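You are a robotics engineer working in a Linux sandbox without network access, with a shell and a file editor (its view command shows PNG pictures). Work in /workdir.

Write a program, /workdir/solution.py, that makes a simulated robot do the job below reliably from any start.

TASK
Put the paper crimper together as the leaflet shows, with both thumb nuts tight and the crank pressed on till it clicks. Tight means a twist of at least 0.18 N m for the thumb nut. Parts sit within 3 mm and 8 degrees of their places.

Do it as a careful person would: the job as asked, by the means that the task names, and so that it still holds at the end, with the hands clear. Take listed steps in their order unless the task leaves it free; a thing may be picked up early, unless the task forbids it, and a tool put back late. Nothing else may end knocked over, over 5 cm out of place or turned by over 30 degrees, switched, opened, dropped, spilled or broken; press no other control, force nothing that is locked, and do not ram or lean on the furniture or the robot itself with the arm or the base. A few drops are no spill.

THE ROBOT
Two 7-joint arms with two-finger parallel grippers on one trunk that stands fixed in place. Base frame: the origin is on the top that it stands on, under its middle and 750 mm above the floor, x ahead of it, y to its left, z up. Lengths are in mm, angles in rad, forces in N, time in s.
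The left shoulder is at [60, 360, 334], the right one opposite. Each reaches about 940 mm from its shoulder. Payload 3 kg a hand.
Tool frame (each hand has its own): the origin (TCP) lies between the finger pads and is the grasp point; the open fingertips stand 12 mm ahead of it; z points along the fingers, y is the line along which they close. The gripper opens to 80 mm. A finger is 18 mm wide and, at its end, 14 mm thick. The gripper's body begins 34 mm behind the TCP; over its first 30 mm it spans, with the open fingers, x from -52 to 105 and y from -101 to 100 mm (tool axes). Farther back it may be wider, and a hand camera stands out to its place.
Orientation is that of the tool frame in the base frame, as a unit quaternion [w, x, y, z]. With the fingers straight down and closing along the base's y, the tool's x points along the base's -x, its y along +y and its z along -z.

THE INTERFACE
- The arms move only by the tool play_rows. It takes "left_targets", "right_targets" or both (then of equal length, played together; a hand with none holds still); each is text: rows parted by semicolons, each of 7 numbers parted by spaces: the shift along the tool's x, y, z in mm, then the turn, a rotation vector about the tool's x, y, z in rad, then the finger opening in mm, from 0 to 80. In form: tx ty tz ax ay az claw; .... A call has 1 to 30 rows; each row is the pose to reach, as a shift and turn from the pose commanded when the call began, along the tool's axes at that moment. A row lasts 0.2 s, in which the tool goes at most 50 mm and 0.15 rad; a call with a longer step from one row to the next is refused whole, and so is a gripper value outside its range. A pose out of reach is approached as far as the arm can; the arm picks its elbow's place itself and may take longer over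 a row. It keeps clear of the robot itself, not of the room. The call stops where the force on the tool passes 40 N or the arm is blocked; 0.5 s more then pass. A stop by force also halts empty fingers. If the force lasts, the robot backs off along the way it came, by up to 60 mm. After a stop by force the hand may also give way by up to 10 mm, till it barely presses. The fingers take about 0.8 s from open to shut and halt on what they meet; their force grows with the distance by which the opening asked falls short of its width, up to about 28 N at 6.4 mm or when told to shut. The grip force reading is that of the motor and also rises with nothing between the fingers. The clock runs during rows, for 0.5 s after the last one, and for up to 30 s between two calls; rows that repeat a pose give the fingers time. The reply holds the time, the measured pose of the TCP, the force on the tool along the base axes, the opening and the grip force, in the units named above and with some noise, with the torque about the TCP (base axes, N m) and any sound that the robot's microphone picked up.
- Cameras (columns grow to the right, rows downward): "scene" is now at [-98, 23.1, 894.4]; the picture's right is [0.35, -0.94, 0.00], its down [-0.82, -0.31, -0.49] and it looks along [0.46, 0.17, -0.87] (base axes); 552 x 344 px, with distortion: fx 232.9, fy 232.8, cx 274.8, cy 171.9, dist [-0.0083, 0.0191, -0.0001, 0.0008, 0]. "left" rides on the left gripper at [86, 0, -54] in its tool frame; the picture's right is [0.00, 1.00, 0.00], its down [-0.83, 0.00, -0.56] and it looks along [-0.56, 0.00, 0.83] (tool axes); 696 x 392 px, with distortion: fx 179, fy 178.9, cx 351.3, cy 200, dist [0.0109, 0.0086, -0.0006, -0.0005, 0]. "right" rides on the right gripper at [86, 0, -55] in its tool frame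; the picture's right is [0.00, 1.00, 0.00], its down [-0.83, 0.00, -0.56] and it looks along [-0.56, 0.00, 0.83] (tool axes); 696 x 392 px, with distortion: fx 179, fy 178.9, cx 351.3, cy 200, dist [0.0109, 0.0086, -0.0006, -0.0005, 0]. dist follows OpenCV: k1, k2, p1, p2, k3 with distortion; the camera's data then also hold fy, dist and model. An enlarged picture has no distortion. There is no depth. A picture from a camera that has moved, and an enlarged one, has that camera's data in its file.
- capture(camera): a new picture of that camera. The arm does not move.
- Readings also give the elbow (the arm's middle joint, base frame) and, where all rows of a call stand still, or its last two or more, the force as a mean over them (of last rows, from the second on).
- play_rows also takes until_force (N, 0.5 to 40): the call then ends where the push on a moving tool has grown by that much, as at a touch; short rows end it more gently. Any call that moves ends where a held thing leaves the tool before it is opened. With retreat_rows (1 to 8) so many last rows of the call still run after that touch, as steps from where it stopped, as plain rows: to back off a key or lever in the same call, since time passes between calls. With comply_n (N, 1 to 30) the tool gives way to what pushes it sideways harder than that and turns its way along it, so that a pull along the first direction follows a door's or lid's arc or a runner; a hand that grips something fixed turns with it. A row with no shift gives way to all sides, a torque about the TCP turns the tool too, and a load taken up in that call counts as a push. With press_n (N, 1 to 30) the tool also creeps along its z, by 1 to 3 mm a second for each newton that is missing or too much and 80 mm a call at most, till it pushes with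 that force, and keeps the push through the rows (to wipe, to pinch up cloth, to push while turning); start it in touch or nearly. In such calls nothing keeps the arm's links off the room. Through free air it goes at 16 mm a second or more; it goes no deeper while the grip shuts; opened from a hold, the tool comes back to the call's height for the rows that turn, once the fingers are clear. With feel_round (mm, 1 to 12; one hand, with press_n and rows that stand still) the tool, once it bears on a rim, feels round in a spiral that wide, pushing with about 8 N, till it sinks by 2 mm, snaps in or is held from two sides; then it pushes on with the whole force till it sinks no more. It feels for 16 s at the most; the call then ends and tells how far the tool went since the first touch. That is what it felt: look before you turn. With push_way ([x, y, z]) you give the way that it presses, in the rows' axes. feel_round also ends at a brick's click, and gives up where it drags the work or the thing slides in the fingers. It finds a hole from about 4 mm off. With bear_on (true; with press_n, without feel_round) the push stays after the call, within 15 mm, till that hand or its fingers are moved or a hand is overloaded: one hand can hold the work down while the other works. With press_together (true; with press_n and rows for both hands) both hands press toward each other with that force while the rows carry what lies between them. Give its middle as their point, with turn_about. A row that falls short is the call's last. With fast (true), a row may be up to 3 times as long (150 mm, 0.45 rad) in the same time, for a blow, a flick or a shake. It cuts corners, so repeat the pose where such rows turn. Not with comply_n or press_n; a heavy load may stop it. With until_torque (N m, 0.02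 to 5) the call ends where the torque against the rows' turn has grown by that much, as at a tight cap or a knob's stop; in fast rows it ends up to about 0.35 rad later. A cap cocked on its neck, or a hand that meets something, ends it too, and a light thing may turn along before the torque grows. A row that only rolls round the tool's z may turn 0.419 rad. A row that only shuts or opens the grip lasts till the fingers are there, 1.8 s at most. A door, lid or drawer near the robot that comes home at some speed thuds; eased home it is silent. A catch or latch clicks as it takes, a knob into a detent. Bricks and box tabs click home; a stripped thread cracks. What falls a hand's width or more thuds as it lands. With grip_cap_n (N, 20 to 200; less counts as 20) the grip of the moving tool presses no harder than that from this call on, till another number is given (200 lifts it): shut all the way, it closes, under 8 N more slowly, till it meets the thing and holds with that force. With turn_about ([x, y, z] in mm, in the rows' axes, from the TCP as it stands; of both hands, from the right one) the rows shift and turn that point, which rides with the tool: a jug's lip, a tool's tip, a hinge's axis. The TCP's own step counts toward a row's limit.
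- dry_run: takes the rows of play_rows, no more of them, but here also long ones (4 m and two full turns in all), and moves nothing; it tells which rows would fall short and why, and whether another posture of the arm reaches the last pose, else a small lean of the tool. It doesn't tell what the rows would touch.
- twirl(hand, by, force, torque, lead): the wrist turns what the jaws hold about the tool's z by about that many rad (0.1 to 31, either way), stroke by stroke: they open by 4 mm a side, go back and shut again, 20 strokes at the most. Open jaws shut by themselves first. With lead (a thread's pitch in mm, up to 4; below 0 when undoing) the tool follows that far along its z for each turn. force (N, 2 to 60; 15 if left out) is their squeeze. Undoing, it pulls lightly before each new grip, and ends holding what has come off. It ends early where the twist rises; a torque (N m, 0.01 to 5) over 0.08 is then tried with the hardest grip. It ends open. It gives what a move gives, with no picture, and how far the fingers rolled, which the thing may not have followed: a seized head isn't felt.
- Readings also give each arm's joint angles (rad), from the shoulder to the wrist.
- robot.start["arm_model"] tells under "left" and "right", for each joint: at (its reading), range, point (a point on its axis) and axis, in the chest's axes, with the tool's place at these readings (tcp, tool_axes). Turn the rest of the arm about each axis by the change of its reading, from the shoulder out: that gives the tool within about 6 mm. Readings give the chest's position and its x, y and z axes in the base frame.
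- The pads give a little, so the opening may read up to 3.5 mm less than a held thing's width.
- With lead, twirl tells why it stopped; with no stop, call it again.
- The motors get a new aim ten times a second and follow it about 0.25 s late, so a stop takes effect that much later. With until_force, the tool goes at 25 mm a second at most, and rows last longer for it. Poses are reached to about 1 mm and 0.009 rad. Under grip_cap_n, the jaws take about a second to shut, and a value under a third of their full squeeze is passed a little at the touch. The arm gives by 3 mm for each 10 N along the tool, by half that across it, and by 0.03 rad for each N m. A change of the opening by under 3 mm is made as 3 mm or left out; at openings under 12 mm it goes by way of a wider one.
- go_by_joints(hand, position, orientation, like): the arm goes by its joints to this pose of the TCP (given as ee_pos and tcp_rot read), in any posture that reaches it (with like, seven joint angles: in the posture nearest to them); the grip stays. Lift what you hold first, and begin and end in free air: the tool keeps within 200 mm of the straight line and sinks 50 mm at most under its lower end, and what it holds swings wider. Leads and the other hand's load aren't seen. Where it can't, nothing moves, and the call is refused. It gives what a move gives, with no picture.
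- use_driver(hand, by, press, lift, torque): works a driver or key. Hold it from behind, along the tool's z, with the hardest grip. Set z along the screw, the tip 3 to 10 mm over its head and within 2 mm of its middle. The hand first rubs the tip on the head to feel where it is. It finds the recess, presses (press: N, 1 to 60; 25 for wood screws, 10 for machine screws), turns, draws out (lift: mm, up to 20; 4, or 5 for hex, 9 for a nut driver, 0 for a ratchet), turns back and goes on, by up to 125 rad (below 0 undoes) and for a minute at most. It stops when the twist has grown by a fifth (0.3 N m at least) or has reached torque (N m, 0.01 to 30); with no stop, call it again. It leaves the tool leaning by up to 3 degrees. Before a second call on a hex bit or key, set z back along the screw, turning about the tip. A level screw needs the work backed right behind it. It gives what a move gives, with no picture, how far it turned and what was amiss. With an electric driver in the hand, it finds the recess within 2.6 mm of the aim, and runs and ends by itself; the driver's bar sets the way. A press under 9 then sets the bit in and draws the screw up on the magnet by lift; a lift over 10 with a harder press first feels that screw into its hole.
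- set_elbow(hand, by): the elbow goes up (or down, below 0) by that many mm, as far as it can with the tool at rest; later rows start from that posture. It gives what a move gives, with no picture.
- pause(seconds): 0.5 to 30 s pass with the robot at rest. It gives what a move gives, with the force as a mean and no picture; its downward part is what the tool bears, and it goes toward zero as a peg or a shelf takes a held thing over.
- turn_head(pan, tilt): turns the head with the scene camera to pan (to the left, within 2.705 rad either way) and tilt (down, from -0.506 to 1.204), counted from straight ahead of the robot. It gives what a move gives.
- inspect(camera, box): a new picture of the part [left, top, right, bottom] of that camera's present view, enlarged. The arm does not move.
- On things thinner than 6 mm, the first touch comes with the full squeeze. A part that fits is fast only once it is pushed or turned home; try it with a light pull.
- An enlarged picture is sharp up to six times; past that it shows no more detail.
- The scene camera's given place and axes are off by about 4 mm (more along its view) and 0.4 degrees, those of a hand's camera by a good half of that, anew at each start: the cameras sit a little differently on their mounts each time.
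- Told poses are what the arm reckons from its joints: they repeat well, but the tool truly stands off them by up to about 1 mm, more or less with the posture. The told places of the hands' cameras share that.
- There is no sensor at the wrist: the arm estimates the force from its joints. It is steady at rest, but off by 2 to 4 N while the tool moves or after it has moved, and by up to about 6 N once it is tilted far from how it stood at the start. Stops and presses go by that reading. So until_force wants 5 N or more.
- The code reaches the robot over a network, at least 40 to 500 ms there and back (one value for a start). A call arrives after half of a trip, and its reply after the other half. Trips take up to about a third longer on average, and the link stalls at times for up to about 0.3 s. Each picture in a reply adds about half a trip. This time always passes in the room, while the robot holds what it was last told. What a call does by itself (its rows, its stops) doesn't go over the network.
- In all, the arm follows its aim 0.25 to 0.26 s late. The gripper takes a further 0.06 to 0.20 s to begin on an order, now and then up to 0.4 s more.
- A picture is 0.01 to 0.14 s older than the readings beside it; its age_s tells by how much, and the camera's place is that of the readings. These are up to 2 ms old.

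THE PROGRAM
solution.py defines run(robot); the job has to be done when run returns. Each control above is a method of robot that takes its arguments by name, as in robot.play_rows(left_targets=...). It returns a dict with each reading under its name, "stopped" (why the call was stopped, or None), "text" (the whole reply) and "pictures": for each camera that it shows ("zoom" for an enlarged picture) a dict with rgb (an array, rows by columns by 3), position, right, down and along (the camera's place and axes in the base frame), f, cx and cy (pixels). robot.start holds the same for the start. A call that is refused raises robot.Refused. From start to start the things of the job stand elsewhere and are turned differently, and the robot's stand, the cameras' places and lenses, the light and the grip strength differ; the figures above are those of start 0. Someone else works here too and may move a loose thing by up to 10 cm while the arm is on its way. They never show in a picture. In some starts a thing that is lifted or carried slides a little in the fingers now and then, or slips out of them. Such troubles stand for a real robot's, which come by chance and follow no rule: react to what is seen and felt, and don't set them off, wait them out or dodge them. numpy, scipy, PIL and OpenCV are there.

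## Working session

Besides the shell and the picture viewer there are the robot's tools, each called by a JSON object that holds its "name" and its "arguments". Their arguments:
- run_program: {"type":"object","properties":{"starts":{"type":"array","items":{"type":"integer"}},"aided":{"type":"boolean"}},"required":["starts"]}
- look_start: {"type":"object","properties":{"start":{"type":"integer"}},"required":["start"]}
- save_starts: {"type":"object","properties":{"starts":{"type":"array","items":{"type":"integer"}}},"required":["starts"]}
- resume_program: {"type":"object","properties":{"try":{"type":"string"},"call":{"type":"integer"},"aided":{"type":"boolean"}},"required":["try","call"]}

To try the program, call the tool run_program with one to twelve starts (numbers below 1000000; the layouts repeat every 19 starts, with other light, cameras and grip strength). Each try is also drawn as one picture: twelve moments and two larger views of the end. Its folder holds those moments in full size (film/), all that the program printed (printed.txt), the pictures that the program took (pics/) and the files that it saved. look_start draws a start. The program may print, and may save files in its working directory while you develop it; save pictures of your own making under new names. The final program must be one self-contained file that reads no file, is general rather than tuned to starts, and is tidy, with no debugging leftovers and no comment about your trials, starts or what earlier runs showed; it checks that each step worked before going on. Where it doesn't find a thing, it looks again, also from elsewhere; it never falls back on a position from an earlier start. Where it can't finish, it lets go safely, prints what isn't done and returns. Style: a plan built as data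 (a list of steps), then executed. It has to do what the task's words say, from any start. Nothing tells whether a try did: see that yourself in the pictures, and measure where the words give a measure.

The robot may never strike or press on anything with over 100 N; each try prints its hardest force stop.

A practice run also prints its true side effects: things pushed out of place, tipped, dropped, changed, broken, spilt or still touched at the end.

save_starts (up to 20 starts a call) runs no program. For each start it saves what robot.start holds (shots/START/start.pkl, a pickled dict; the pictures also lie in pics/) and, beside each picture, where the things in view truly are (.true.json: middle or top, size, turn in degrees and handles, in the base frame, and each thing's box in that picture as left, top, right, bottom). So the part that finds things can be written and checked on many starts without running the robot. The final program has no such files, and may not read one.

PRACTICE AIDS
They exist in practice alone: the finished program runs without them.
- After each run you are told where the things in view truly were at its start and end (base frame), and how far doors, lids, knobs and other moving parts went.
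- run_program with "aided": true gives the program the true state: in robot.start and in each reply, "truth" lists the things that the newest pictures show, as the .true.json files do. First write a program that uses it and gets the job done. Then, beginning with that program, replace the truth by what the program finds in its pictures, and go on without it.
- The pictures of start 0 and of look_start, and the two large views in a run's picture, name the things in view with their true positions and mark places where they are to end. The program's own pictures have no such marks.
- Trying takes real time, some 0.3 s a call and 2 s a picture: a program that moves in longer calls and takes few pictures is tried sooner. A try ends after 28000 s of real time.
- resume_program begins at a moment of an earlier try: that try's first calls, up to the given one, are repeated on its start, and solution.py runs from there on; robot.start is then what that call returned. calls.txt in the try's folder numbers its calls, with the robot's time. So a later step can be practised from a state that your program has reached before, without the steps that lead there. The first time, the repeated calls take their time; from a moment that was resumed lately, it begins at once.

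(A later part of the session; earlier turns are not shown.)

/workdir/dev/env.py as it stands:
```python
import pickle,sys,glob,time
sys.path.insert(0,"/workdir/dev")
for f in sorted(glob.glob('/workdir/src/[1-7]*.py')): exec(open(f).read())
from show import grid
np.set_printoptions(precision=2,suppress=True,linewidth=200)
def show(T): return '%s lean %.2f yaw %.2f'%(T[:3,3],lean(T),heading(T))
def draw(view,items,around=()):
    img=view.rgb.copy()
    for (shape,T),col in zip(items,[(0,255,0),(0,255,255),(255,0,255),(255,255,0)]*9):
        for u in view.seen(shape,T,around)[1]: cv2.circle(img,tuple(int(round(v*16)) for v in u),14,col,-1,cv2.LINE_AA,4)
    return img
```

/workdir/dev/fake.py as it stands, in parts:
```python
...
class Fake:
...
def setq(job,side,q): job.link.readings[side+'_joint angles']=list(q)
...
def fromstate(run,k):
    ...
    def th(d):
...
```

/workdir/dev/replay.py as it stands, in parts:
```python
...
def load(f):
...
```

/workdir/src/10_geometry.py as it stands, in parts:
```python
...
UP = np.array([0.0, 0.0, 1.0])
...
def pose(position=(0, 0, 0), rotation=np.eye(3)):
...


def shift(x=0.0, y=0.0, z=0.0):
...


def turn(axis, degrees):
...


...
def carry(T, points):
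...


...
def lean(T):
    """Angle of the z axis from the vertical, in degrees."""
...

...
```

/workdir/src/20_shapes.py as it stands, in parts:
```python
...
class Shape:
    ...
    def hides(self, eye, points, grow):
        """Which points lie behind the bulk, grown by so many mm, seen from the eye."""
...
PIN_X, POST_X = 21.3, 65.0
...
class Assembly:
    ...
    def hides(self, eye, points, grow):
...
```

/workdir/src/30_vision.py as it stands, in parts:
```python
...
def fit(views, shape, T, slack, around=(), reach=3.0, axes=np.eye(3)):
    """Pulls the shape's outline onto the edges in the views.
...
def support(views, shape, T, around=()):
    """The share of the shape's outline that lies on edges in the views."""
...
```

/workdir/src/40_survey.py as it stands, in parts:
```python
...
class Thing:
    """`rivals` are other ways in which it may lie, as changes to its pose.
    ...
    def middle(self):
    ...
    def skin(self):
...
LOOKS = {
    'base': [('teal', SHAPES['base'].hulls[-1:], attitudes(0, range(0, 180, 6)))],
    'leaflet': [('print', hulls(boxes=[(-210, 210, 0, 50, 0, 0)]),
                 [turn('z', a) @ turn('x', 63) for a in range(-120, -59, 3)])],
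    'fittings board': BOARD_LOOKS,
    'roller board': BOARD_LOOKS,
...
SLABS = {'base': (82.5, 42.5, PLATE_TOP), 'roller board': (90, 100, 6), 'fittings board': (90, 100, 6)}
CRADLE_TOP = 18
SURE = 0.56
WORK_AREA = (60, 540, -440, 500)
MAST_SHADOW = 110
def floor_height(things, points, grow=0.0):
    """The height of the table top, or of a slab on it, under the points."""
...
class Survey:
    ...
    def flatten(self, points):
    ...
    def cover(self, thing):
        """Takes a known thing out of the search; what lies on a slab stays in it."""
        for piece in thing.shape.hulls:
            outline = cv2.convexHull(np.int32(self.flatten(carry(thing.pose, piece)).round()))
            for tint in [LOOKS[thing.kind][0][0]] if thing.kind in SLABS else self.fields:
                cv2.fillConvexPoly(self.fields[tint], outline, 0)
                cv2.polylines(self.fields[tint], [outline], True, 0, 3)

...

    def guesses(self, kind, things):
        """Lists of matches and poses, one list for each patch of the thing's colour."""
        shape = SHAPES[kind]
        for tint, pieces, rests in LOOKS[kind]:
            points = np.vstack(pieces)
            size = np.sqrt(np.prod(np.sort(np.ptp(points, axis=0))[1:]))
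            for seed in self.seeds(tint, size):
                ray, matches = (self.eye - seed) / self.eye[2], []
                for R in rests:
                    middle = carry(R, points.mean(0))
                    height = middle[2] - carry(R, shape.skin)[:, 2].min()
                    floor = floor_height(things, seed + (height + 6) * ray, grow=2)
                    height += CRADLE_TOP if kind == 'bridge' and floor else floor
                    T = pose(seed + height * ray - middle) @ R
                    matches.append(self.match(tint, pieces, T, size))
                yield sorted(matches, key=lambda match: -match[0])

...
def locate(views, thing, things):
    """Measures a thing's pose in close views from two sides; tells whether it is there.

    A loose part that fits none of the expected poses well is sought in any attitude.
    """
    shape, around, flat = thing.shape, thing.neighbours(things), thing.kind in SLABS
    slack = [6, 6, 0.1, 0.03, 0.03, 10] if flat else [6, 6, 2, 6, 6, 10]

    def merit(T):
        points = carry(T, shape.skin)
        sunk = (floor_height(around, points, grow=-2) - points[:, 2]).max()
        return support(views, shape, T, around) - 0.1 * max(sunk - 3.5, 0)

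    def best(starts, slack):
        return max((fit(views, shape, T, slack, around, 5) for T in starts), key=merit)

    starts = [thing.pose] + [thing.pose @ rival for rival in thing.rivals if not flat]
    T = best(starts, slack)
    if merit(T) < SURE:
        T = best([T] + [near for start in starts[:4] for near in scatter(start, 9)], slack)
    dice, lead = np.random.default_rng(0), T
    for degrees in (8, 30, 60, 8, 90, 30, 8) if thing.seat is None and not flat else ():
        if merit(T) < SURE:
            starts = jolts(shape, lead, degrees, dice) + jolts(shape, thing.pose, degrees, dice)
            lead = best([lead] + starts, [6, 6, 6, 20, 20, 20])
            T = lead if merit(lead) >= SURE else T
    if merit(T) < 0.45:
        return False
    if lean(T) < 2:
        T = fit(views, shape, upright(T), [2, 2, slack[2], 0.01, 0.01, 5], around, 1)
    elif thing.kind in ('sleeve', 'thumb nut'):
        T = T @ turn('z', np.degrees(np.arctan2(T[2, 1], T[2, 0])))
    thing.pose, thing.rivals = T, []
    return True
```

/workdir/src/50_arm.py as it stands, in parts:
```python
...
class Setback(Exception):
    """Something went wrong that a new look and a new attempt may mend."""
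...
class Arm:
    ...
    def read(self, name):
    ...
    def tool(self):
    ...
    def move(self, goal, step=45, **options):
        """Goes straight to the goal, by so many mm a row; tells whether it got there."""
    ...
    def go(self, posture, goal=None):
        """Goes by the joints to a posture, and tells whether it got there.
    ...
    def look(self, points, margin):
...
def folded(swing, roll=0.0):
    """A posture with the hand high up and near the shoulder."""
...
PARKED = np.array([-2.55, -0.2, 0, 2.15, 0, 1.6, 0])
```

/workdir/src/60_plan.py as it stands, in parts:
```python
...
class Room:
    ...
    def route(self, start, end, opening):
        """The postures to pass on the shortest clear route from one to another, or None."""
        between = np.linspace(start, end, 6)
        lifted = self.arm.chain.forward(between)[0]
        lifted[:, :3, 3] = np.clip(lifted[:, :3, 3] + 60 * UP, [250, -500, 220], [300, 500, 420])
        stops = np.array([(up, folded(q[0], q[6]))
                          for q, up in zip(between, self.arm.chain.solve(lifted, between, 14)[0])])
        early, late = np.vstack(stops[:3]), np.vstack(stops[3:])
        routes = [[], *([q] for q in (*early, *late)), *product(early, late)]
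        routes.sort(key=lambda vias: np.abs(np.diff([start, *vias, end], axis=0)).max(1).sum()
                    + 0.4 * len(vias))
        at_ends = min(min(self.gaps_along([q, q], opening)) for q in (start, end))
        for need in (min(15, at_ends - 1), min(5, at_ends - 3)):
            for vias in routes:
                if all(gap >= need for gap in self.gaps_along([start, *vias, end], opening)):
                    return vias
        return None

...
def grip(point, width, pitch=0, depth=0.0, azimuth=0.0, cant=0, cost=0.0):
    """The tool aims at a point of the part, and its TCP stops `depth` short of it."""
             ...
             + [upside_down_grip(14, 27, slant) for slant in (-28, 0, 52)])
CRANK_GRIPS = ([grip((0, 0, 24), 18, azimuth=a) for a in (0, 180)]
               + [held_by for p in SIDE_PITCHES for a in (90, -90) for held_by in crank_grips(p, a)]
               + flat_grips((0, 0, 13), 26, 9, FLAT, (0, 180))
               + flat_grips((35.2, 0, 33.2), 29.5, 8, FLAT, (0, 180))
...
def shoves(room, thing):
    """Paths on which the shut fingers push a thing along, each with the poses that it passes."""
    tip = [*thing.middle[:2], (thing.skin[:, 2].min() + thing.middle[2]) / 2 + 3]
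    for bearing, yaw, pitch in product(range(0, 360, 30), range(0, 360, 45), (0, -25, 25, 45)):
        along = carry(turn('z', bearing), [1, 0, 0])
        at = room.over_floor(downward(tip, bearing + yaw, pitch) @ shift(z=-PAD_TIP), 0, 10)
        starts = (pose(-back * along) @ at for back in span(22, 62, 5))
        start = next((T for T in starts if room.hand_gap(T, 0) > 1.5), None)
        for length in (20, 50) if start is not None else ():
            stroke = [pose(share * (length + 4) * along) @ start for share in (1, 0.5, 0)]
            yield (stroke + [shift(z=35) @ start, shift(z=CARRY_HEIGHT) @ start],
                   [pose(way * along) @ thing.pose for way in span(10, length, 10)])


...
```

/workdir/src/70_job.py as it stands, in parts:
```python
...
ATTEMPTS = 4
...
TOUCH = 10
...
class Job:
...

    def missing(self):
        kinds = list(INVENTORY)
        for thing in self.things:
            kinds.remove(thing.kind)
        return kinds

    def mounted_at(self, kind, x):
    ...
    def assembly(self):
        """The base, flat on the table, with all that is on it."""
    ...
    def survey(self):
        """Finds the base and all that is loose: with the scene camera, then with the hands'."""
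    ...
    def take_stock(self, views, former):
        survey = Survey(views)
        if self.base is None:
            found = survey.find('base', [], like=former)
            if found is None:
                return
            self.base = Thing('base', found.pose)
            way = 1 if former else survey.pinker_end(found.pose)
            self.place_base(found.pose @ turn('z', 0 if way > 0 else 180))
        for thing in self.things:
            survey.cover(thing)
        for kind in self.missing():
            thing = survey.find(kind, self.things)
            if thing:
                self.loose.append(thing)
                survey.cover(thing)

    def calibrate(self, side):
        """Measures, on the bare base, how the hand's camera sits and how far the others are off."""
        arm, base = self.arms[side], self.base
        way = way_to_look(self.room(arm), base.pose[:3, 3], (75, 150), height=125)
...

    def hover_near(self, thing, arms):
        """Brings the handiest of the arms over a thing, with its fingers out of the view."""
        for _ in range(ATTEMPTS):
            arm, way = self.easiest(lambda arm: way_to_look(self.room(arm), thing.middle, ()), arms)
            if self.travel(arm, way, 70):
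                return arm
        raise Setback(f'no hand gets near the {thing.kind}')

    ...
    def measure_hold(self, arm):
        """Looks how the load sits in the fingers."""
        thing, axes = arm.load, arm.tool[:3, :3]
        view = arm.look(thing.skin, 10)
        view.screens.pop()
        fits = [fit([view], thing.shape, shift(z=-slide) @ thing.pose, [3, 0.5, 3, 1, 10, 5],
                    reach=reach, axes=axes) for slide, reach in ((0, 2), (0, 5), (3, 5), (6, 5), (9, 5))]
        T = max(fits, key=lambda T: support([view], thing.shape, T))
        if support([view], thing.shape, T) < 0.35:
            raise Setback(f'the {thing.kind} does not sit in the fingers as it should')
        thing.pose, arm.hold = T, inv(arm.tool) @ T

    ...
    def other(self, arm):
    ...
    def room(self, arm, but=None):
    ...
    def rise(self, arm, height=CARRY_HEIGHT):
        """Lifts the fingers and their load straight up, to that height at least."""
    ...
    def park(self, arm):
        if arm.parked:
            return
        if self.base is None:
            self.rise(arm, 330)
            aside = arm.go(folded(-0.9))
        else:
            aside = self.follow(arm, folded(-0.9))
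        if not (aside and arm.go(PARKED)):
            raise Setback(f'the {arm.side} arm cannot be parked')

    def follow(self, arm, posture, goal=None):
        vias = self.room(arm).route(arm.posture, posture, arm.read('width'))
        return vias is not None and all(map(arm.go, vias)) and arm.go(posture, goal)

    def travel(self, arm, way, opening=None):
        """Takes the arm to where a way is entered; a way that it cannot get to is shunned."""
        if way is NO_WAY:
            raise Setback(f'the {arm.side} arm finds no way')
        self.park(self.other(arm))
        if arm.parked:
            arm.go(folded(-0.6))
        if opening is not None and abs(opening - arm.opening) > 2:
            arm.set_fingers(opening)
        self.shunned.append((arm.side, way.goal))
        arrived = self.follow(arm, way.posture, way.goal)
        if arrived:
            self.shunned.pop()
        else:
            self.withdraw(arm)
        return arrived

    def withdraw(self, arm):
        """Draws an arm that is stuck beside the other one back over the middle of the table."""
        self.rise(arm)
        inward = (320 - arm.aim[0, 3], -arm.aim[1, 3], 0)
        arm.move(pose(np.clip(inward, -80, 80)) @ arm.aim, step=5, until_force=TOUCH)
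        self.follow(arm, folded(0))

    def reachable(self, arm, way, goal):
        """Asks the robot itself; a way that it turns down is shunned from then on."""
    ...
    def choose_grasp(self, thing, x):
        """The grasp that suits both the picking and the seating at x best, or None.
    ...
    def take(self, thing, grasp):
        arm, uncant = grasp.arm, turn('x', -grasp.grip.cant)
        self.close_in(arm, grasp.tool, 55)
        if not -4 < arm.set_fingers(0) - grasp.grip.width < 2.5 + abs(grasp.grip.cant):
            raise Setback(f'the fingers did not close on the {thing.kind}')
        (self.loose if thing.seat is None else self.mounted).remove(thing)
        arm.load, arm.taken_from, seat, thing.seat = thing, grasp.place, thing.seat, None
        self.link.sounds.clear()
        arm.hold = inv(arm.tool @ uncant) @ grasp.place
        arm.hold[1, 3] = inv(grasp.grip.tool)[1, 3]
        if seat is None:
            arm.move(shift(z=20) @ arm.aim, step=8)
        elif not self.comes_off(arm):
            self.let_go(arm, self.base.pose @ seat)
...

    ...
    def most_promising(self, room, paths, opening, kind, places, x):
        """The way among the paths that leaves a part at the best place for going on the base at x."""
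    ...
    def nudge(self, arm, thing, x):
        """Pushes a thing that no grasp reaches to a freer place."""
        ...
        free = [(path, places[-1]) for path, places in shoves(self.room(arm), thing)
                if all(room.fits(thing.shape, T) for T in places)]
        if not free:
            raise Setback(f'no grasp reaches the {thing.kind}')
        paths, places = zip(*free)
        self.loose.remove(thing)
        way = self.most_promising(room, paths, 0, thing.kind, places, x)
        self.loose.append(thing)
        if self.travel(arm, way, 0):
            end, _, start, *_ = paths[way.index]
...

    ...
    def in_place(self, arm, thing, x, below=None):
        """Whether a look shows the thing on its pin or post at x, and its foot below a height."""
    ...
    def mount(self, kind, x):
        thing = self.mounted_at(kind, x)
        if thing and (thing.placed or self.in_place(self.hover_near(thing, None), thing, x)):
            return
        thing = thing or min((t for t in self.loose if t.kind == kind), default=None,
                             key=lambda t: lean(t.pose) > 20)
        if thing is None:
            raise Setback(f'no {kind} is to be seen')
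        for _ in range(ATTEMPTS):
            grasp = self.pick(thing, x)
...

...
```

```bash
cd /workdir && awk '/CHAOS drop thumb/{on=1} on' runs/035_start30/trace.txt | grep -v "inspect\|^   [0-9]\|refused" | cut -c1-250 | head -30; echo; awk '/CHAOS drop crank/{on=1} on' runs/035_start5/trace.txt | grep -v "inspect\|refused\|^      [sbidtlfr]" | cut -c1-250 | head -70
```

```text
 CHAOS drop thumb nut pitch 0 over base [284.27  90.76  99.69] lean 0.3 yaw -107.4
 SETBACK the thumb nut is no longer in the hand
 STOCK o051_survey missing []
      base [265.75 105.8   -0.72] lean 0.2 yaw -92.8 mid [265.9 105.8  37.1] TRUE [266.0, 105.0, 38.0] yaw -93.0 tilt 0
      leaflet [401.72 156.45   1.81] lean 63.0 yaw -93.4 
      fittings board [ 263.3  -113.16   -0.07] lean 0.3 yaw -90.1 
      roller board [264.01 296.42  -0.09] lean 0.3 yaw -90.1 
      crank [373.42 -13.5    8.94] lean 93.5 yaw -89.3 mid [349.7 -31.    8.9] TRUE [349.0, -32.0, 13.0] yaw -90.0 tilt 90
      thumb nut [375.54  57.58   3.97] lean 29.2 yaw -179.1 mid [372.1  57.2  10.1] TRUE [377.0, 56.0, 7.0] yaw 37.0 tilt 180
      idler roller [266.84 127.09  15.88] lean 0.2 yaw 35.7 mid [266.9 127.1  40. ] TRUE [267.0, 126.0, 41.0] yaw 36.0 tilt 0
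      drive roller [264.76  84.54  15.9 ] lean 0.2 yaw -3.3 mid [264.8  84.6  47.5] TRUE [265.0, 84.0, 49.0] yaw -157.0 tilt 0
      sleeve [268.97 170.74  14.87] lean 0.2 yaw 102.2 
      sleeve [262.62  40.9   15.51] lean 0.2 yaw -77.5 
      bridge [265.91 105.87  54.17] lean 0.2 yaw 87.1 mid [265.9 105.9  58.2] TRUE [267.0, 104.0, 59.0] yaw -93.0 tilt 0
      thumb nut [269.1  170.8   61.61] lean 0.2 yaw -10.4 mid [269.1 170.8  68.7] TRUE [269.0, 169.0, 70.0] yaw 155.0 tilt 0
 GRASP thumb nut ('right', 'grip', [0], 'w', 27, 'cant', 0, 'cost 2.0', 'direct', True, '[367.3   56.56  19.51]', '[ 0.48  0.06 -0.87]') 0.6s
 LOCATE o052_thumb_nut True [375.99  57.23  13.66] lean 178.5 yaw 29.7 moved [ 0.46 -0.35  9.69] sup 0.67 mid [376.2  57.3   6.6] TRUE [377.0, 56.0, 7.0] yaw 37.0 tilt 180  0.3s
 GRASP thumb nut None 0.2s
 SETBACK no grasp reaches the thumb nut
 STOCK o053_survey missing []
      base [265.75 105.8   -0.72] lean 0.2 yaw -92.8 mid [265.9 105.9  37.1] TRUE [266.0, 105.0, 38.0] yaw -93.0 tilt 0
      leaflet [401.72 156.45   1.81] lean 63.0 yaw -93.4 
      fittings board [ 263.3  -113.16   -0.07] lean 0.3 yaw -90.1 
      roller board [264.01 296.43  -0.09] lean 0.3 yaw -90.1 
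      crank [373.4  -13.49   8.96] lean 93.4 yaw -89.2 mid [349.7 -31.    8.9] TRUE [349.0, -32.0, 13.0] yaw -90.0 tilt 90
      thumb nut [375.55  57.58   3.96] lean 29.1 yaw -179.1 mid [372.1  57.2  10.1] TRUE [377.0, 56.0, 7.0] yaw 37.0 tilt 180
      idler roller [266.84 127.1   15.88] lean 0.2 yaw 35.7 mid [266.9 127.1  40. ] TRUE [267.0, 126.0, 41.0] yaw 36.0 tilt 0
      drive roller [264.76  84.55  15.9 ] lean 0.2 yaw -3.3 mid [264.8  84.6  47.5] TRUE [265.0, 84.0, 49.0] yaw -157.0 tilt 0
      sleeve [268.97 170.74  14.86] lean 0.2 yaw 102.2 
      sleeve [262.63  40.9   15.52] lean 0.2 yaw -77.5 

 CHAOS drop crank pitch 40  [ 140.32 -132.02  106.92] lean 38.5 yaw 47.1
   538 t979 play left_ta=2 rows ..0 0 0 0 0 0 80 -> l [140.6, -128.9, 119.5] F [-0.8, 1.6, -1.5] Tz 0.04 w 79.8 
   539 t982 play left_ta=2 rows ..0 0 0 0 0 0 0 -> l [140.6, -128.8, 119.5] F [-0.8, 1.4, -1.3] Tz 0.05 w 0.0 
 SETBACK the crank is no longer in the hand
   540 t988 go_b like=[-0.9, -0.6, 0.0, 2.42, 0.0, 1.32, 0.0] positio=[289.94, 650.2, 419.16] -> l [290.0, 650.9, 419.6] F [1.2, 0.2, -0.1] Tz -0.07 w 0.0 
   541 t992 go_b like=[-2.55, -0.2, 0.0, 2.15, 0.0, 1.6, 0.0] positio=[-275.46, 585.31, 369.09] -> l [-276.0, 585.0, 369.4] F [1.0, 2.0, -0.5] Tz -0.14 w 0.0 
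   542 t993 turn pan=0.0 tilt=1.15 -> l [-275.7, 585.3, 369.2] F [1.1, 2.0, -0.8] Tz -0.14 w 0.0 
   543 capture 
 STOCK o061_survey missing []
      crank [  75.36 -131.57    0.51] lean 8.3 yaw 76.5 mid [  76.2 -113.4   23.7] TRUE [79.0, -108.0, 17.0] yaw 83.0 tilt 29
 GRASP crank ('left', 'grip', [14], 'w', 16, 'cant', 0, 'cost 2.0', 'direct', True, '[ 86.74 -96.67  44.15]', '[-0.59  0.12 -0.8 ]') 0.3s
   550 t1006 go_b like=[-0.6, -0.6, 0.0, 2.42, 0.0, 1.32, 0.0] positio=[365.39, 569.2, 419.16] -> l [365.7, 568.7, 419.1] F [-1.9, 1.6, -1.0] Tz 0.05 w 0.0 
   551 t1008 play left_ta=2 rows ..0 0 0 0 0 0 70 -> l [365.5, 569.0, 419.0] F [-1.9, 1.8, -0.9] Tz 0.05 w 70.2 
   552 t1010 go_b like=[-0.26, -0.97, -0.04, 2.62, 0.01, 1.55, -0.56] positio=[300.0, 431.73, 419.27] -> l [299.8, 431.8, 419.1] F [0.7, 0.4, -0.7] Tz -0.02 w 70.2 
   553 t1014 go_b like=[1.26, 0.31, 0.14, 2.25, 0.3, 0.83, -2.49] positio=[105.86, -130.53, 116.91] -> l [105.6, -130.5, 116.4] F [0.1, -0.1, 0.2] Tz 0.03 w 70.2 
   554 t1015 play left_ta=2 rows ..-0 -55 -15 -0 0 0 70 -> l [137.6, -85.6, 131.1] F [-1.3, -1.3, -1.5] Tz -0.06 w 70.2 
   556 t1018 play left_ta=2 rows ..0 55 15 0 0 -0 70 -> l [105.6, -130.4, 117.3] F [0.4, -0.4, -0.8] Tz -0.01 w 70.2 
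 LOCATE o062_crank True [  77.18 -135.19    4.54] lean 28.9 yaw 82.8 moved [ 1.82 -3.62  4.03] sup 0.67 mid [  80.3 -108.8   17.2] TRUE [79.0, -108.0, 17.0] yaw 83.0 tilt 29  3.3s
 GRASP crank None 0.0s
 GRASP crank None 0.0s
 GRASP crank None 0.0s
 GRASP crank None 0.0s
 GRASP crank None 0.0s
 GRASP crank None 0.0s
 GRASP crank None 0.0s
 GRASP crank None 0.0s
 GRASP crank None 0.0s
 GRASP crank None 0.0s
 GRASP crank None 0.0s
 GRASP crank None 0.0s
 GRASP crank None 0.0s
 GRASP crank None 0.0s
 GRASP crank None 0.0s
 GRASP crank None 0.0s
 GRASP crank None 0.0s
 GRASP crank None 0.0s
 GRASP crank None 0.0s
   558 t1041 play left_ta=2 rows ..0 0 0 0 0 0 0 -> l [105.8, -130.2, 117.4] F [0.2, -0.3, -0.8] Tz -0.01 w 0.0 
   559 t1046 go_b like=[1.2, 0.37, 0.06, 2.19, 0.5, 1.26, 0.41] positio=[112.06, -72.89, 120.7] -> l [112.3, -72.8, 120.7] F [-0.1, -2.1, 0.3] Tz -0.17 w 0.0 
   560 t1052 play left_ta=23 rows ..-70.71 -0 70.71 0 -0 -0 0 until_f=10 -> l [112.2, -72.9, 20.6] F [-0.7, -0.4, 0.7] Tz 0.03 w 0.0 
   561 t1055 play left_ta=14 rows ..-0 -54 -0 0 0 -0 0 until_f=10 -> l [95.0, -101.6, 21.0] F [0.7, -0.8, 0.3] Tz 0.05 w 0.0 ["stopped in row 11 (left hand): the force on the tool changed by as much as was asked; the commanded pose now lies on the ro
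   562 t1056 play left_ta=1 rows ..0.02 5.4 -0.01 -0 -0 -0 0 -> l [98.3, -97.0, 20.9] F [0.9, -0.8, -1.1] Tz 0.0 w 0.0 
   563 t1058 play left_ta=4 rows ..66.61 -0.31 -66.34 0 -0 -0 0 -> l [97.5, -96.7, 114.6] F [1.0, -2.4, -0.7] Tz -0.05 w 0.0 
 GRASP crank None 0.0s
   564 t1060 play left_ta=2 rows ..0 0 0 0 0 0 70 -> l [97.5, -96.9, 114.2] F [1.0, -2.6, -0.7] Tz -0.07 w 69.6 
   565 t1062 go_b like=[0.65, 0.32, 0.46, 1.96, 0.07, 1.51, -0.45] positio=[250.0, -73.55, 219.27] -> l [250.4, -73.3, 219.3] F [-1.5, -1.8, -1.1] Tz -0.17 w 69.6 
   566 t1064 go_b like=[0.23, 0.79, 1.15, 2.29, -0.61, 0.68, -1.35] positio=[89.5, -152.12, 110.47] -> l [89.2, -152.0, 110.4] F [1.9, -0.1, -2.0] Tz -0.02 w 69.6 
   567 t1066 play left_ta=3 rows ..0 0 0 0 0 -1.22 70 -> l [89.6, -152.1, 110.8] F [0.9, 0.3, 1.0] Tz 0.03 w 69.6 
   569 t1068 play left_ta=3 rows ..0 0 0 0 0 1.22 70 -> l [89.2, -152.1, 110.2] F [1.4, -0.1, 1.2] Tz 0.02 w 69.6 
 LOCATE o063_crank False [  52.18 -178.49    4.54] lean 28.9 yaw 82.8 moved [0. 0. 0.] sup 0.08 mid [  55.3 -152.1   17.2] TRUE [44.0, -116.0, 9.0] yaw 59.0 tilt 90  9.3s
 SETBACK the crank is not where it was seen
   571 t1080 play left_ta=3 rows ..-0 0 -25 0 0 0 70 -> l [97.9, -152.4, 134.2] F [-0.3, -0.4, -0.3] Tz 0.01 w 69.6 
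   572 t1083 go_b like=[-0.02, -0.53, 0.75, 2.75, 0.28, 1.13, -1.11] positio=[300.0, 173.75, 219.27] -> l [299.9, 173.7, 219.3] F [-0.7, -1.4, -1.0] Tz -0.1 w 69.6 
   573 t1086 go_b like=[-0.9, -0.6, 0.0, 2.42, 0.0, 1.32, 0.0] positio=[289.94, 650.2, 419.16] -> l [289.9, 650.6, 419.4] F [0.7, -1.6, -0.5] Tz 0.03 w 69.6 
   574 t1090 go_b like=[-2.55, -0.2, 0.0, 2.15, 0.0, 1.6, 0.0] positio=[-275.46, 585.31, 369.09] -> l [-275.8, 585.1, 369.1] F [0.9, 0.9, -1.0] Tz -0.15 w 69.6 
   575 t1091 turn pan=0.0 tilt=1.15 -> l [-275.4, 585.4, 369.0] F [0.8, 1.0, -1.0] Tz -0.15 w 69.6 
   576 capture 
 STOCK o064_survey missing ['crank']
   583 t1104 go_b like=[-0.6, -0.6, 0.0, 2.42, 0.0, 1.32, 0.0] positio=[365.39, 569.2, 419.16] -> l [365.9, 568.6, 419.3] F [-0.4, 2.1, -0.2] Tz -0.03 w 69.6 
   584 t1108 go_b like=[1.11, -0.25, -0.0, 2.46, -0.0, 0.93, -2.03] positio=[260.0, -40.0, 289.27] -> l [259.6, -39.8, 288.8] F [0.6, 0.5, 1.2] Tz 0.05 w 69.6 
 STOCK o065_survey missing ['crank']
   591 t1117 go_b like=[-0.9, -0.6, 0.0, 2.42, 0.0, 1.32, 0.0] positio=[289.94, 650.2, 419.16] -> l [289.9, 650.3, 419.5] F [0.7, -0.9, -0.4] Tz -0.03 w 69.6 
   592 t1120 go_b like=[-2.55, -0.2, 0.0, 2.15, 0.0, 1.6, 0.0] positio=[-275.46, 585.31, 369.09] -> l [-275.5, 584.4, 369.1] F [0.7, 1.6, -0.9] Tz 0.0 w 69.6 
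   593 t1124 go_b like=[-0.6, -0.6, 0.0, 2.42, 0.0, 1.32, 0.0] positio=[365.45, -569.08, 418.85] -> r [365.8, -568.6, 419.4] F [0.0, -0.3, -1.2] Tz 0.02 w 35.4 
   594 t1128 go_b like=[1.11, -0.25, -0.0, 2.46, -0.0, 0.93, -2.03] positio=[260.0, 40.0, 288.89] -> r [258.9, 40.0, 288.6] F [0.2, -0.4, -0.6] Tz -0.08 w 35.4 
 STOCK o066_survey missing ['crank']
 SETBACK no crank is to be seen
   601 t1137 go_b like=[-0.9, -0.6, 0.0, 2.42, 0.0, 1.32, 0.0] positio=[289.98, -650.1, 418.85] -> r [289.8, -649.8, 419.0] F [0.1, -0.3, -1.5] Tz -0.01 w 35.4 
   602 t1141 go_b like=[-2.55, -0.2, 0.0, 2.15, 0.0, 1.6, 0.0] positio=[-275.58, -585.16, 368.74] -> r [-276.3, -584.4, 368.7] F [0.0, -1.5, -0.1] Tz 0.19 w 35.4 
   603 t1142 turn pan=0.0 tilt=1.15 -> r [-275.9, -584.8, 368.7] F [0.0, -1.4, 0.0] Tz 0.19 w 35.4 
```

```bash
cd /workdir && cp -r src /tmp/src_035 && python3 - <<'E'
import re
def sub(f,a,b):
    s=open(f).read(); assert s.count(a)==1,(f,a,s.count(a)); open(f,'w').write(s.replace(a,b))
J='src/70_job.py'
sub(J,'''        """Looks how the load sits in the fingers."""
        thing, axes = arm.load, arm.tool[:3, :3]
        view = arm.look(thing.skin, 10)
        view.screens.pop()
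        fits = [fit([view], thing.shape, shift(z=-slide) @ thing.pose, [3, 0.5, 3, 1, 10, 5],
                    reach=reach, axes=axes) for slide, reach in ((0, 2), (0, 5), (3, 5), (6, 5), (9, 5))]
        T = max(fits, key=lambda T: support([view], thing.shape, T))
        if support([view], thing.shape, T) < 0.35:
''','''        """Looks how the load sits in the fingers; it may have slid down, now or when lifted."""
        thing, axes = arm.load, arm.tool[:3, :3]
        view = arm.look(thing.skin, 10)
        view.screens.pop()
        ups = UP, thing.pose[:3, :3] @ arm.taken_from[2, :3]
        starts = [pose(side * axes @ (2, 0, 1.5) - slide * up) @ thing.pose
                  for slide, up, side in product(range(0, 16, 3), ups, (0, 1, -1))]
        fits = [fit([view], thing.shape, T, [3, 0.5, 3, 1, 10, 5], reach=reach, axes=axes)
                for T, reach in product(starts, (2, 5))]
        T = max(fits, key=lambda T: support([view], thing.shape, T)
                - 0.003 * norm((T - thing.pose)[:3, 3]))
        if support([view], thing.shape, T) < 0.45:
''')
sub(J,'''        if arm.parked:
            return
        if self.base is None:
            self.rise(arm, 330)
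            aside = arm.go(folded(-0.9))
        else:
            aside = self.follow(arm, folded(-0.9))
        if not (aside and arm.go(PARKED)):
            raise Setback(f'the {arm.side} arm cannot be parked')

    def follow(self, arm, posture, goal=None):
        vias = self.room(arm).route(arm.posture, posture, arm.read('width'))
        return vias is not None and all(map(arm.go, vias)) and arm.go(posture, goal)
''','''        if arm.parked:
            return
        if self.base is None:
            self.rise(arm, 330)
            aside = arm.go(folded(-0.9))
        else:
            aside = any(self.follow(arm, folded(-0.9)) for _ in range(ATTEMPTS))
        if not (aside and arm.go(PARKED)):
            raise Setback(f'the {arm.side} arm cannot be parked')

    def follow(self, arm, posture, goal=None):
        """Takes a clear route to a posture, and tells whether the arm got there.

        An arm that gets stuck beside the other one is drawn back toward the middle of the table.
        """
        vias = self.room(arm).route(arm.posture, posture, arm.read('width'))
        if vias is not None and all(map(arm.go, vias)) and arm.go(posture, goal):
            return True
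        self.rise(arm)
        inward = (320 - arm.aim[0, 3], -arm.aim[1, 3], 0)
        arm.move(pose(np.clip(inward, -80, 80)) @ arm.aim, step=5, until_force=TOUCH)
        return False
''')
sub(J,'''            self.withdraw(arm)
        return arrived

    def withdraw(self, arm):
        """Draws an arm that is stuck beside the other one back over the middle of the table."""
        self.rise(arm)
        inward = (320 - arm.aim[0, 3], -arm.aim[1, 3], 0)
        arm.move(pose(np.clip(inward, -80, 80)) @ arm.aim, step=5, until_force=TOUCH)
        self.follow(arm, folded(0))
''','''            self.follow(arm, folded(0))
        return arrived
''')
P='src/60_plan.py'
sub(P,'[250, -500, 220], [300, 500, 420])','[250, -330, 220], [300, 330, 420])')
S='src/40_survey.py'
sub(S,'''    dice, lead = np.random.default_rng(0), T
    for degrees in (8, 30, 60, 8, 90, 30, 8) if thing.seat is None and not flat else ():
        if merit(T) < SURE:
''','''    dice, lead, enough = np.random.default_rng(0), T, SURE if thing.seat is None else LIKELY
    for degrees in (8, 30, 60, 8, 90, 30, 8):
        if merit(T) < enough and not flat:
''')
sub(S,'if merit(T) < 0.45:','if merit(T) < LIKELY:')
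sub(S,'SURE = 0.56\n','LIKELY, SURE = 0.45, 0.56\n')
sub(S,'A loose part that fits none','A part that fits none')
sub(J,'if support([view], thing.shape, T) < 0.45:','if support([view], thing.shape, T) < LIKELY:')
E
cat dev/t28.py; cat dev/all8.sh; cat dev/t6.py; cat dev/t18.py
```

```text
# replay recorded close looks: t28.py pattern [perturb-degrees] [part k n]
exec(open('dev/replay.py').read())
import re,collections,os
pat=sys.argv[1]; deg=float(sys.argv[2]); k,n=map(int,sys.argv[3:5]) if len(sys.argv)>3 else (0,1)
rng=np.random.default_rng(5); R=collections.defaultdict(list); i=0
for f in sorted(glob.glob('runs/0[3-9][0-9]_*/trace.txt')):
    for l in open(f):
        m=re.match(r' LOCATE (o\d+_(\w+)) (True|False) .* sup ([\d.]+) mid \[(.*?)\] TRUE \[(.*?)\] yaw (\S+) tilt (\S+)\s+(onbase)?',l)
        if not m or m.group(2)=='base' or not re.search(pat,f+m.group(1)+('*' if m.group(9) else '')): continue
        i+=1
        if i%n!=k: continue
        d=load(os.path.dirname(f)+'/'+m.group(1)+'.pkl'); th=Thing(d['kind'],d['before']); th.rivals=d['rivals']; th.seat=np.eye(4) if m.group(9) or any(k==d['kind'] and norm(d['before'][:2,3]-(d['around'][0].pose@S)[:2,3])<3 for k,S in d['mounted']) else None
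        tr=np.array(m.group(6).split(','),float); tilt=float(m.group(8))
        if deg: th.pose=jolts(th.shape,th.pose,deg,rng,1)[0]; th.rivals=[]
        there=norm(Thing(d['kind'],d['before']).middle-tr)<25
        t0=time.time(); ok=locate(d['views'],th,d['around']); dt=time.time()-t0; s=support(d['views'],*th,d['around'])
        err=th.middle-tr; dl=abs(lean(th.pose)-tilt)
        if d['kind'] in('sleeve','bridge'): dl=min(dl,abs(180-lean(th.pose)-tilt))
        good=norm(err)<(3.2 if d['kind']!='crank' else 4.5) and dl<7
        R[d['kind']+('*' if m.group(9) else '')].append((ok,s,dt,good,there))
        if (ok and not good) or (there and not ok) or (dt>3 and not deg): print(f.split('/')[1],m.group(1),'was',m.group(3),m.group(4),'now',ok,'%.2f'%s,'err',err.round(1),'lean %.0f/%.0f'%(lean(th.pose),tilt),'there' if there else 'gone','%.1fs'%dt,flush=True)
for kk,v in sorted(R.items()):
    v=np.array(v,float); g=v[(v[:,0]>0)&(v[:,3]>0)]
    print('%-14s n %d good %d wrong %d missed %d sup'%(kk,len(v),len(g),((v[:,0]>0)&(v[:,3]==0)).sum(),((v[:,0]==0)&(v[:,4]>0)).sum()),np.percentile(g[:,1],[0,5,50]).round(2) if len(g) else '','t %.1f'%v[:,2].mean())
export OMP_NUM_THREADS=1 OPENBLAS_NUM_THREADS=1; (timeout 550 python3 dev/t8.py 0 1 2 3 4 5 6 7 8 9 > /tmp/a.txt 2>&1 &  timeout 550 python3 dev/t8.py 10 11 12 13 14 15 16 17 18 > /tmp/b.txt 2>&1; wait); cat /tmp/a.txt /tmp/b.txt
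exec(open('dev/env.py').read())
D=pickle.load(open('dev/survey.pkl','rb'))
TN={'base':'crimper base','leaflet':'crimper leaflet','bridge':'bridge plate','sleeve':'spacer sleeve'}
OUT={}
for s in map(int,sys.argv[1:]):
    t1=t0=time.time(); vs=[View(z) for z in D[s]['tiles']]; S=Survey(vs); things=[]; ln='%d'%s
    for kind in INVENTORY:
            th=S.find(kind,things)
            if th is None: ln+='|%s MISSING'%kind; continue
            tr=[t for t in D[s]['truth'] if t['name']==TN.get(kind,kind)]
            t=min(tr,key=lambda t:norm(th.middle[:2]-t['centre'][:2])) if tr else None
            p=th.skin; mid=(p.min(0)+p.max(0))/2
            if kind=='base':
                off=(mid[:2]-t['centre'][:2])
                if S.pinker_end(th.pose)<0: th.pose=th.pose@turn('z',180)
                ln+=' yaw %.0f'%heading(th.pose)
            e=norm(mid[:2]-t['centre'][:2]-off) if t else 0
            if e>4: ln+='|%s e%.0f'%(kind,e)
            if t and abs(wrap(lean(th.pose)-t.get('tilt',0),180))>8 and kind!='leaflet': ln+='|%s t%.0f/%.0f'%(kind,lean(th.pose),t.get('tilt',0))
            things.append(th); S.cover(th)
    t2=time.time()-t1
    for kind in list(LOOKS)[4:]:
        th=S.find(kind,things)
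        if th: ln+='|FALSE %s %s'%(kind,th.middle.round())
    print(ln,'%.1fs'%t2); OUT[s]=[(t.kind,pose([*-off,0])@t.pose,t.rivals) for t in things]
pickle.dump(OUT,open('dev/found.pkl','wb'))
exec(open('dev/fake.py').read())
# odd rests: plan the whole chain of regrasps
class Stop(Exception): pass
def desc(g,kind):
    return '%s g%d pitch %.0f k%.1f'%(g.arm.side[0],[i for i,h in enumerate(PARTS[kind].grips) if h is g.grip][0],np.degrees(np.arcsin(g.tool[2,0])),g.cost)
def why(job,th):
    o=' z%s'%th.pose[:3,2]
    for arm in job.arms.values():
        room=job.room(arm,but=th); S=list(shoves(job.room(arm),th)); F=[p for p,pl in S if all(room.fits(th.shape,T) for T in pl)]
        G=[p for p in F if room.path_gap(np.array(p),0)>.7]
        o+=' %s shoves %d free %d clear %d'%(arm.side[0],len(S),len(F),len(G))+(' cost %.1f'%room.best(G,0).cost if G else '')
    if len(sys.argv)<5: return o
    for arm in job.arms.values():
      room=job.room(arm,but=th)
      for i,g in enumerate(PARTS[th.kind].grips):
            op=g.width+FINGER_PLAY
            gs=[th.pose@T@g.tool for T in PARTS[th.kind].turns]; gs=[room.over_floor(T@turn('x',g.cant),op,g.spare) for T in gs if T[2,2]<-.5 and abs(T[2,1])<.3]
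            if not gs: continue
            paths=np.array([[T, shift(z=35) @ T, shift(z=CARRY_HEIGHT) @ T, T @ shift(z=-35), T @ shift(z=-95)] for T in gs])
            gaps=np.array([[room.hand_gap(T,op) for T in p] for p in paths])
            out = paths[0, 0, :3, 3] - arm.chain.points[0]; swing = np.arctan2(out[1], out[0]) * arm.chain.axes[0, 2]
            qs,rooms=room.postures(paths,[[swing, 0, 0, 2.2, t, 1, r] for t in (0, -1.5, 1.5) for r in (-2.6, -0.8, 1)])
            b=(gaps.min(1)-100*(rooms.max(1)<.1)).argmax()
            if gaps[b].min()>0 or rooms[b].max()>0.1: o+='\n      %s%d %s gap %s room %.2f limb %.0f'%(arm.side[0],i,gs[b][:3,2],gaps[b].round().astype(int),rooms[b].max(),min(map(room.limb_gap,qs[b,rooms[b].argmax()])))
    return o
rng=np.random.default_rng(int(sys.argv[1]))
for rep in range(int(sys.argv[2])):
  for kind,tilt,x in (('thumb nut',180,POST_X),('thumb nut',90,POST_X),('idler roller',149,-PIN_X),('drive roller',127,PIN_X),('drive roller',90,PIN_X),('idler roller',90,-PIN_X)):
    n=rng.integers(19); job=make(n); t0=time.time()
    th=next(t for t in job.loose if t.kind==kind); room=job.room(job.arms['left'],but=th)
    while True:
        R=turn('z',rng.uniform(0,360))@turn('y',tilt)@turn('z',TOOTH/2*('roller' in kind)); c=np.r_[th.middle[:2]+rng.normal(0,40,2),0]; fl=floor_height(room.things,c,25)
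        if fl!=floor_height(room.things,c,-25): continue
        T=pose(c-carry(R,th.shape.middle)*[1,1,0]+(fl-carry(R,th.shape.skin)[:,2].min())*UP)@R
        if room.bulk_gap(th.shape,T)>1: break
    th.pose=T; out='%d %s %d at %s:'%(n,kind,tilt,th.middle.round())
    for r in range(5):
        g=job.choose_grasp(th,x)
        if g is None:
            arm=job.arms['right' if th.middle[1]>0 else 'left']; setq(job,arm.side,folded(-.6)); setq(job,job.other(arm).side,PARKED)
            def tr(arm,way,o=None): raise Stop(way)
            job.travel=tr; mp=job.most_promising; got=[]
            job.most_promising=lambda *a: got.append(a[4]) or mp(*a)
            try: job.nudge(arm,th,x)
            except Stop as e: w=e.args[0]
            except Setback: w=NO_WAY
            del job.most_promising
            if w is NO_WAY: out+=' NONE'+why(job,th); break
            th.pose=got[0][w.index]; out+=' nudge->%s'%th.middle.round(); continue
        arm=g.arm; setq(job,arm.side,g.way.posture); setq(job,job.other(arm).side,PARKED); out+=' '+desc(g,kind)
        if len(sys.argv)>3: break
        if g.direct: out+=' direct'; break
        job.detours.append(g.grip); job.loose.remove(th); arm.load=th; arm.hold=inv(g.tool)@g.place; arm.taken_from=g.place; job.link.readings[arm.side+'_width']=g.grip.width
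        job.rise=lambda a:None
        def tr(arm,way): raise Stop(way)
        job.travel=tr
        try: job.set_aside(arm,x)
        except Stop as e: w=e.args[0]
        arm.load=None; job.loose.append(th)
        if w is NO_WAY: out+=' NOREST'; break
        th.pose=shift(z=-CARRY_HEIGHT)@w.goal@arm.hold; out+=' ->%s lean %.0f;'%(th.middle.round(),lean(th.pose))
    print(out,'%.0fs'%(time.time()-t0),flush=True)
```

```bash
cd /workdir && export OMP_NUM_THREADS=1 && python3 - <<'E'
def sub(f,a,b):
    s=open(f).read(); assert s.count(a)==1,(f,a,s.count(a)); open(f,'w').write(s.replace(a,b))
S='src/40_survey.py'
sub(S,'''        """Takes a known thing out of the search; what lies on a slab stays in it."""
        for piece in thing.shape.hulls:
            outline = cv2.convexHull(np.int32(self.flatten(carry(thing.pose, piece)).round()))
            for tint in [LOOKS[thing.kind][0][0]] if thing.kind in SLABS else self.fields:
''','''        """Takes a known thing out of the search; what may lie on it stays in."""
        own = {LOOKS[thing.kind][0][0]}
        others = {*self.fields} - (set() if thing.seat is None else {'brass'})
        for piece in thing.shape.hulls:
            outline = cv2.convexHull(np.int32(self.flatten(carry(thing.pose, piece)).round()))
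            for tint in own if thing.kind in SLABS else own | others:
''')
sub(S,'''    def guesses(self, kind, things):
''','''    def rest_height(self, kind, things, point):
        """How high a thing rests that is seen in line with a point just over the table."""
        for thing in things:
            if thing.kind == 'bridge' and thing.seat is not None:
                eye, behind = carry(inv(thing.pose), [self.eye, point])
                if thing.shape.hides(eye, behind[None], 0)[0]:
                    return thing.skin[:, 2].max()
        floor = floor_height(things, point, grow=2)
        return CRADLE_TOP if kind == 'bridge' and floor else floor

    def guesses(self, kind, things):
''')
sub(S,'''                    floor = floor_height(things, seed + (height + 6) * ray, grow=2)
                    height += CRADLE_TOP if kind == 'bridge' and floor else floor
''','''                    height += self.rest_height(kind, things, seed + (height + 6) * ray)
''')
P='src/60_plan.py'
sub(P,'''CRANK_GRIPS = ([grip((0, 0, 24), 18, azimuth=a) for a in (0, 180)]
''','''CRANK_GRIPS = ([grip((0, 0, 24), 18, azimuth=a) for a in (0, 180)]
               + [grip((35.2, 0, 42), 16, p, 0, a, cost=1.5) for p in (0, 30, -30) for a in (0, 180)]
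''')
sub(P,'range(0, 360, 45), (0, -25, 25, 45))','range(0, 360, 45), (0, -25, 25, 35, 45))')
J='src/70_job.py'
sub(J,'''                if all(room.fits(thing.shape, T) for T in places)]
''','''                if all(room.fits(thing.shape, T) for T in places)
                and carry(places[-1], thing.shape.middle)[0] > min(thing.middle[0], MAST_SHADOW) - 1]
''')
E
cat > dev/t36.py <<'E'
# replay a recorded survey with the mounted things of the step: t36.py run picture step
exec(open('dev/fake.py').read()); exec(open('dev/replay.py').read().split('\n',1)[1])
run,pic,k=sys.argv[1],sys.argv[2],int(sys.argv[3])
job=fromstate(run,k); d=load('runs/%s/%s.pkl'%(run,pic)); former=job.assembly(); job.base,job.loose=None,[]
job.take_stock(d['views'],former); print(job.missing())
for t in job.loose: print(t.kind,show(t.pose),t.middle)
E
python3 dev/t36.py 035_start10 o048_survey 10; python3 dev/t36.py 035_start24 o059_survey 10
python3 - <<'E'
exec(open('dev/replay.py').read())
d=load('runs/035_start24/o058_thumb_nut.pkl'); th=Thing(d['kind'],d['before']); th.rivals=d['rivals']; th.seat=np.eye(4)
t0=time.time(); print(locate(d['views'],th,d['around']),show(th.pose),th.middle,support(d['views'],*th,d['around']),time.time()-t0)
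E
```

```text
[]
leaflet [398.39  98.98   1.84] lean 63.00 yaw -92.30 [467.54  96.24 133.25]
fittings board [ 263.82 -116.91    0.08] lean 0.27 yaw -90.21 [ 263.76 -116.9    12.08]
roller board [261.33 314.3   -0.  ] lean 0.17 yaw -87.26 [261.31 314.31  11.  ]
crank [ 231.37 -113.71   15.3 ] lean 89.28 yaw 12.38 [ 253.2  -133.44   14.95]
thumb nut [282.59  59.17  66.53] lean 26.51 yaw -178.92 [279.47  58.72  72.84]
[]
leaflet [400.96   8.22   1.87] lean 62.97 yaw -93.16 [470.11   4.27 133.24]
fittings board [ 259.45 -216.7    -0.04] lean 0.17 yaw -87.92 [ 259.47 -216.73   11.96]
roller board [255.69 181.57  -0.06] lean 0.18 yaw -89.61 [255.69 181.6   10.94]
crank [ 134.96 -125.34    5.56] lean 75.22 yaw 47.80 [ 164.1  -127.64    8.93]
thumb nut [267.62 -59.39  66.24] lean 25.40 yaw 178.62 [264.67 -58.72  72.61]
True [266.07 -61.27  65.99] lean 28.08 yaw -75.17 [265.22 -58.06  72.21] 0.5916723086919699 1.5597412586212158
```

```bash
cd /workdir && export OMP_NUM_THREADS=1 && python3 - <<'E'
def sub(f,a,b):
    s=open(f).read(); assert s.count(a)==1,(f,a,s.count(a)); open(f,'w').write(s.replace(a,b))
J='src/70_job.py'
sub(J,'''            if thing:
                self.loose.append(thing)
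                survey.cover(thing)
''','''            if thing:
                seat = inv(self.base.pose) @ thing.pose
                if kind == 'thumb nut' and norm(np.abs(seat[:2, 3]) - (POST_X, 0)) < 10:
                    thing.seat, thing.rivals = seat, [*thing.rivals, shift(z=8)]
                self.group(thing).append(thing)
                survey.cover(thing)
''')
sub(J,'''    def missing(self):
''','''    def group(self, thing):
        return self.loose if thing.seat is None else self.mounted

    def missing(self):
''')
sub(J,'''        (self.loose if thing.seat is None else self.mounted).remove(thing)
''','''        self.group(thing).remove(thing)
''')
sub(J,'''        self.loose.remove(thing)
        way = self.most_promising(room, paths, 0, thing.kind, places, x)
        self.loose.append(thing)
''','''        self.group(thing).remove(thing)
        way = self.most_promising(room, paths, 0, thing.kind, places, x)
        self.group(thing).append(thing)
''')
sub(J,'''        thing = self.mounted_at(kind, x)
        if thing and (thing.placed or self.in_place(self.hover_near(thing, None), thing, x)):
            return
        thing = thing or min((t for t in self.loose if t.kind == kind), default=None,
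                             key=lambda t: lean(t.pose) > 20)
        if thing is None:
            raise Setback(f'no {kind} is to be seen')
''','''        """Sees to it that a part of a kind sits on the base at x."""
        spares = [t for t in self.things if t.kind == kind and not t.placed]
        thing = self.mounted_at(kind, x) or min(spares, key=lambda t: lean(t.pose) > 20, default=None)
        if thing is None:
            raise Setback(f'no {kind} is to be seen')
        if thing.placed or thing in self.mounted and self.in_place(self.hover_near(thing), thing, x):
            return
''')
sub(J,'def hover_near(self, thing, arms):','def hover_near(self, thing, arms=None):')
E
cat > dev/t37.py <<'E'
exec(open('dev/fake.py').read())
class Stop(Exception): pass
def attempt(job,th,x):
    g=job.choose_grasp(th,x); print('grasp',g and (g.arm.side,g.cost,g.direct,g.tool[:3,2]))
    if g: return
    for arm in job.arms.values():
        setq(job,arm.side,folded(-.6)); setq(job,job.other(arm).side,PARKED)
        def tr(arm,way,o=None): raise Stop(way)
        job.travel=tr; t0=time.time()
        try: job.nudge(arm,th,x)
        except Stop as e: w=e.args[0]; print(arm.side,'nudge',w.cost,w.goal is not None and w.goal[:3,2:].T,time.time()-t0)
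        except Setback as e: print(arm.side,e)
job=fromstate('035_start30',10); th=next(t for t in job.loose if t.kind=='thumb nut'); th.pose=shift(376,57.2,13.7)@turn('x',180); attempt(job,th,POST_X)
job=fromstate('035_start5',12); th=next(t for t in job.loose if t.kind=='crank'); th.pose=pickle.load(open('runs/035_start5/o062_crank.pkl','rb'))['after']; attempt(job,th,PIN_X)
job=fromstate('035_start10',10); th=next(t for t in job.loose if t.kind=='thumb nut'); th.pose=shift(279.5,58.7,62.5); attempt(job,th,POST_X)
job=fromstate('035_start24',10); th=next(t for t in job.loose if t.kind=='thumb nut'); th.pose=shift(266.07,-61.27,65.99)@turn('z',105)@turn('y',28); print(th.middle); attempt(job,th,POST_X)
E
python3 dev/t37.py
```

```text
grasp None
left no grasp reaches the thumb nut
right no grasp reaches the thumb nut
grasp None
left nudge 33.6278388384568 [[  -0.68    0.18   -0.71]
 [  44.48 -137.29  121.43]] 7.5064778327941895
right nudge 34.848557453506345 [[  -0.5     0.5    -0.71]
 [  45.04 -115.57  121.43]] 4.912210464477539
grasp ('right', np.float64(1.4083773322431012), np.True_, array([-0.,  0., -1.]))
[265.21 -58.07  72.21]
grasp ('right', np.float64(2.056724474060382), np.True_, array([ 0.04, -0.17, -0.98]))
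```

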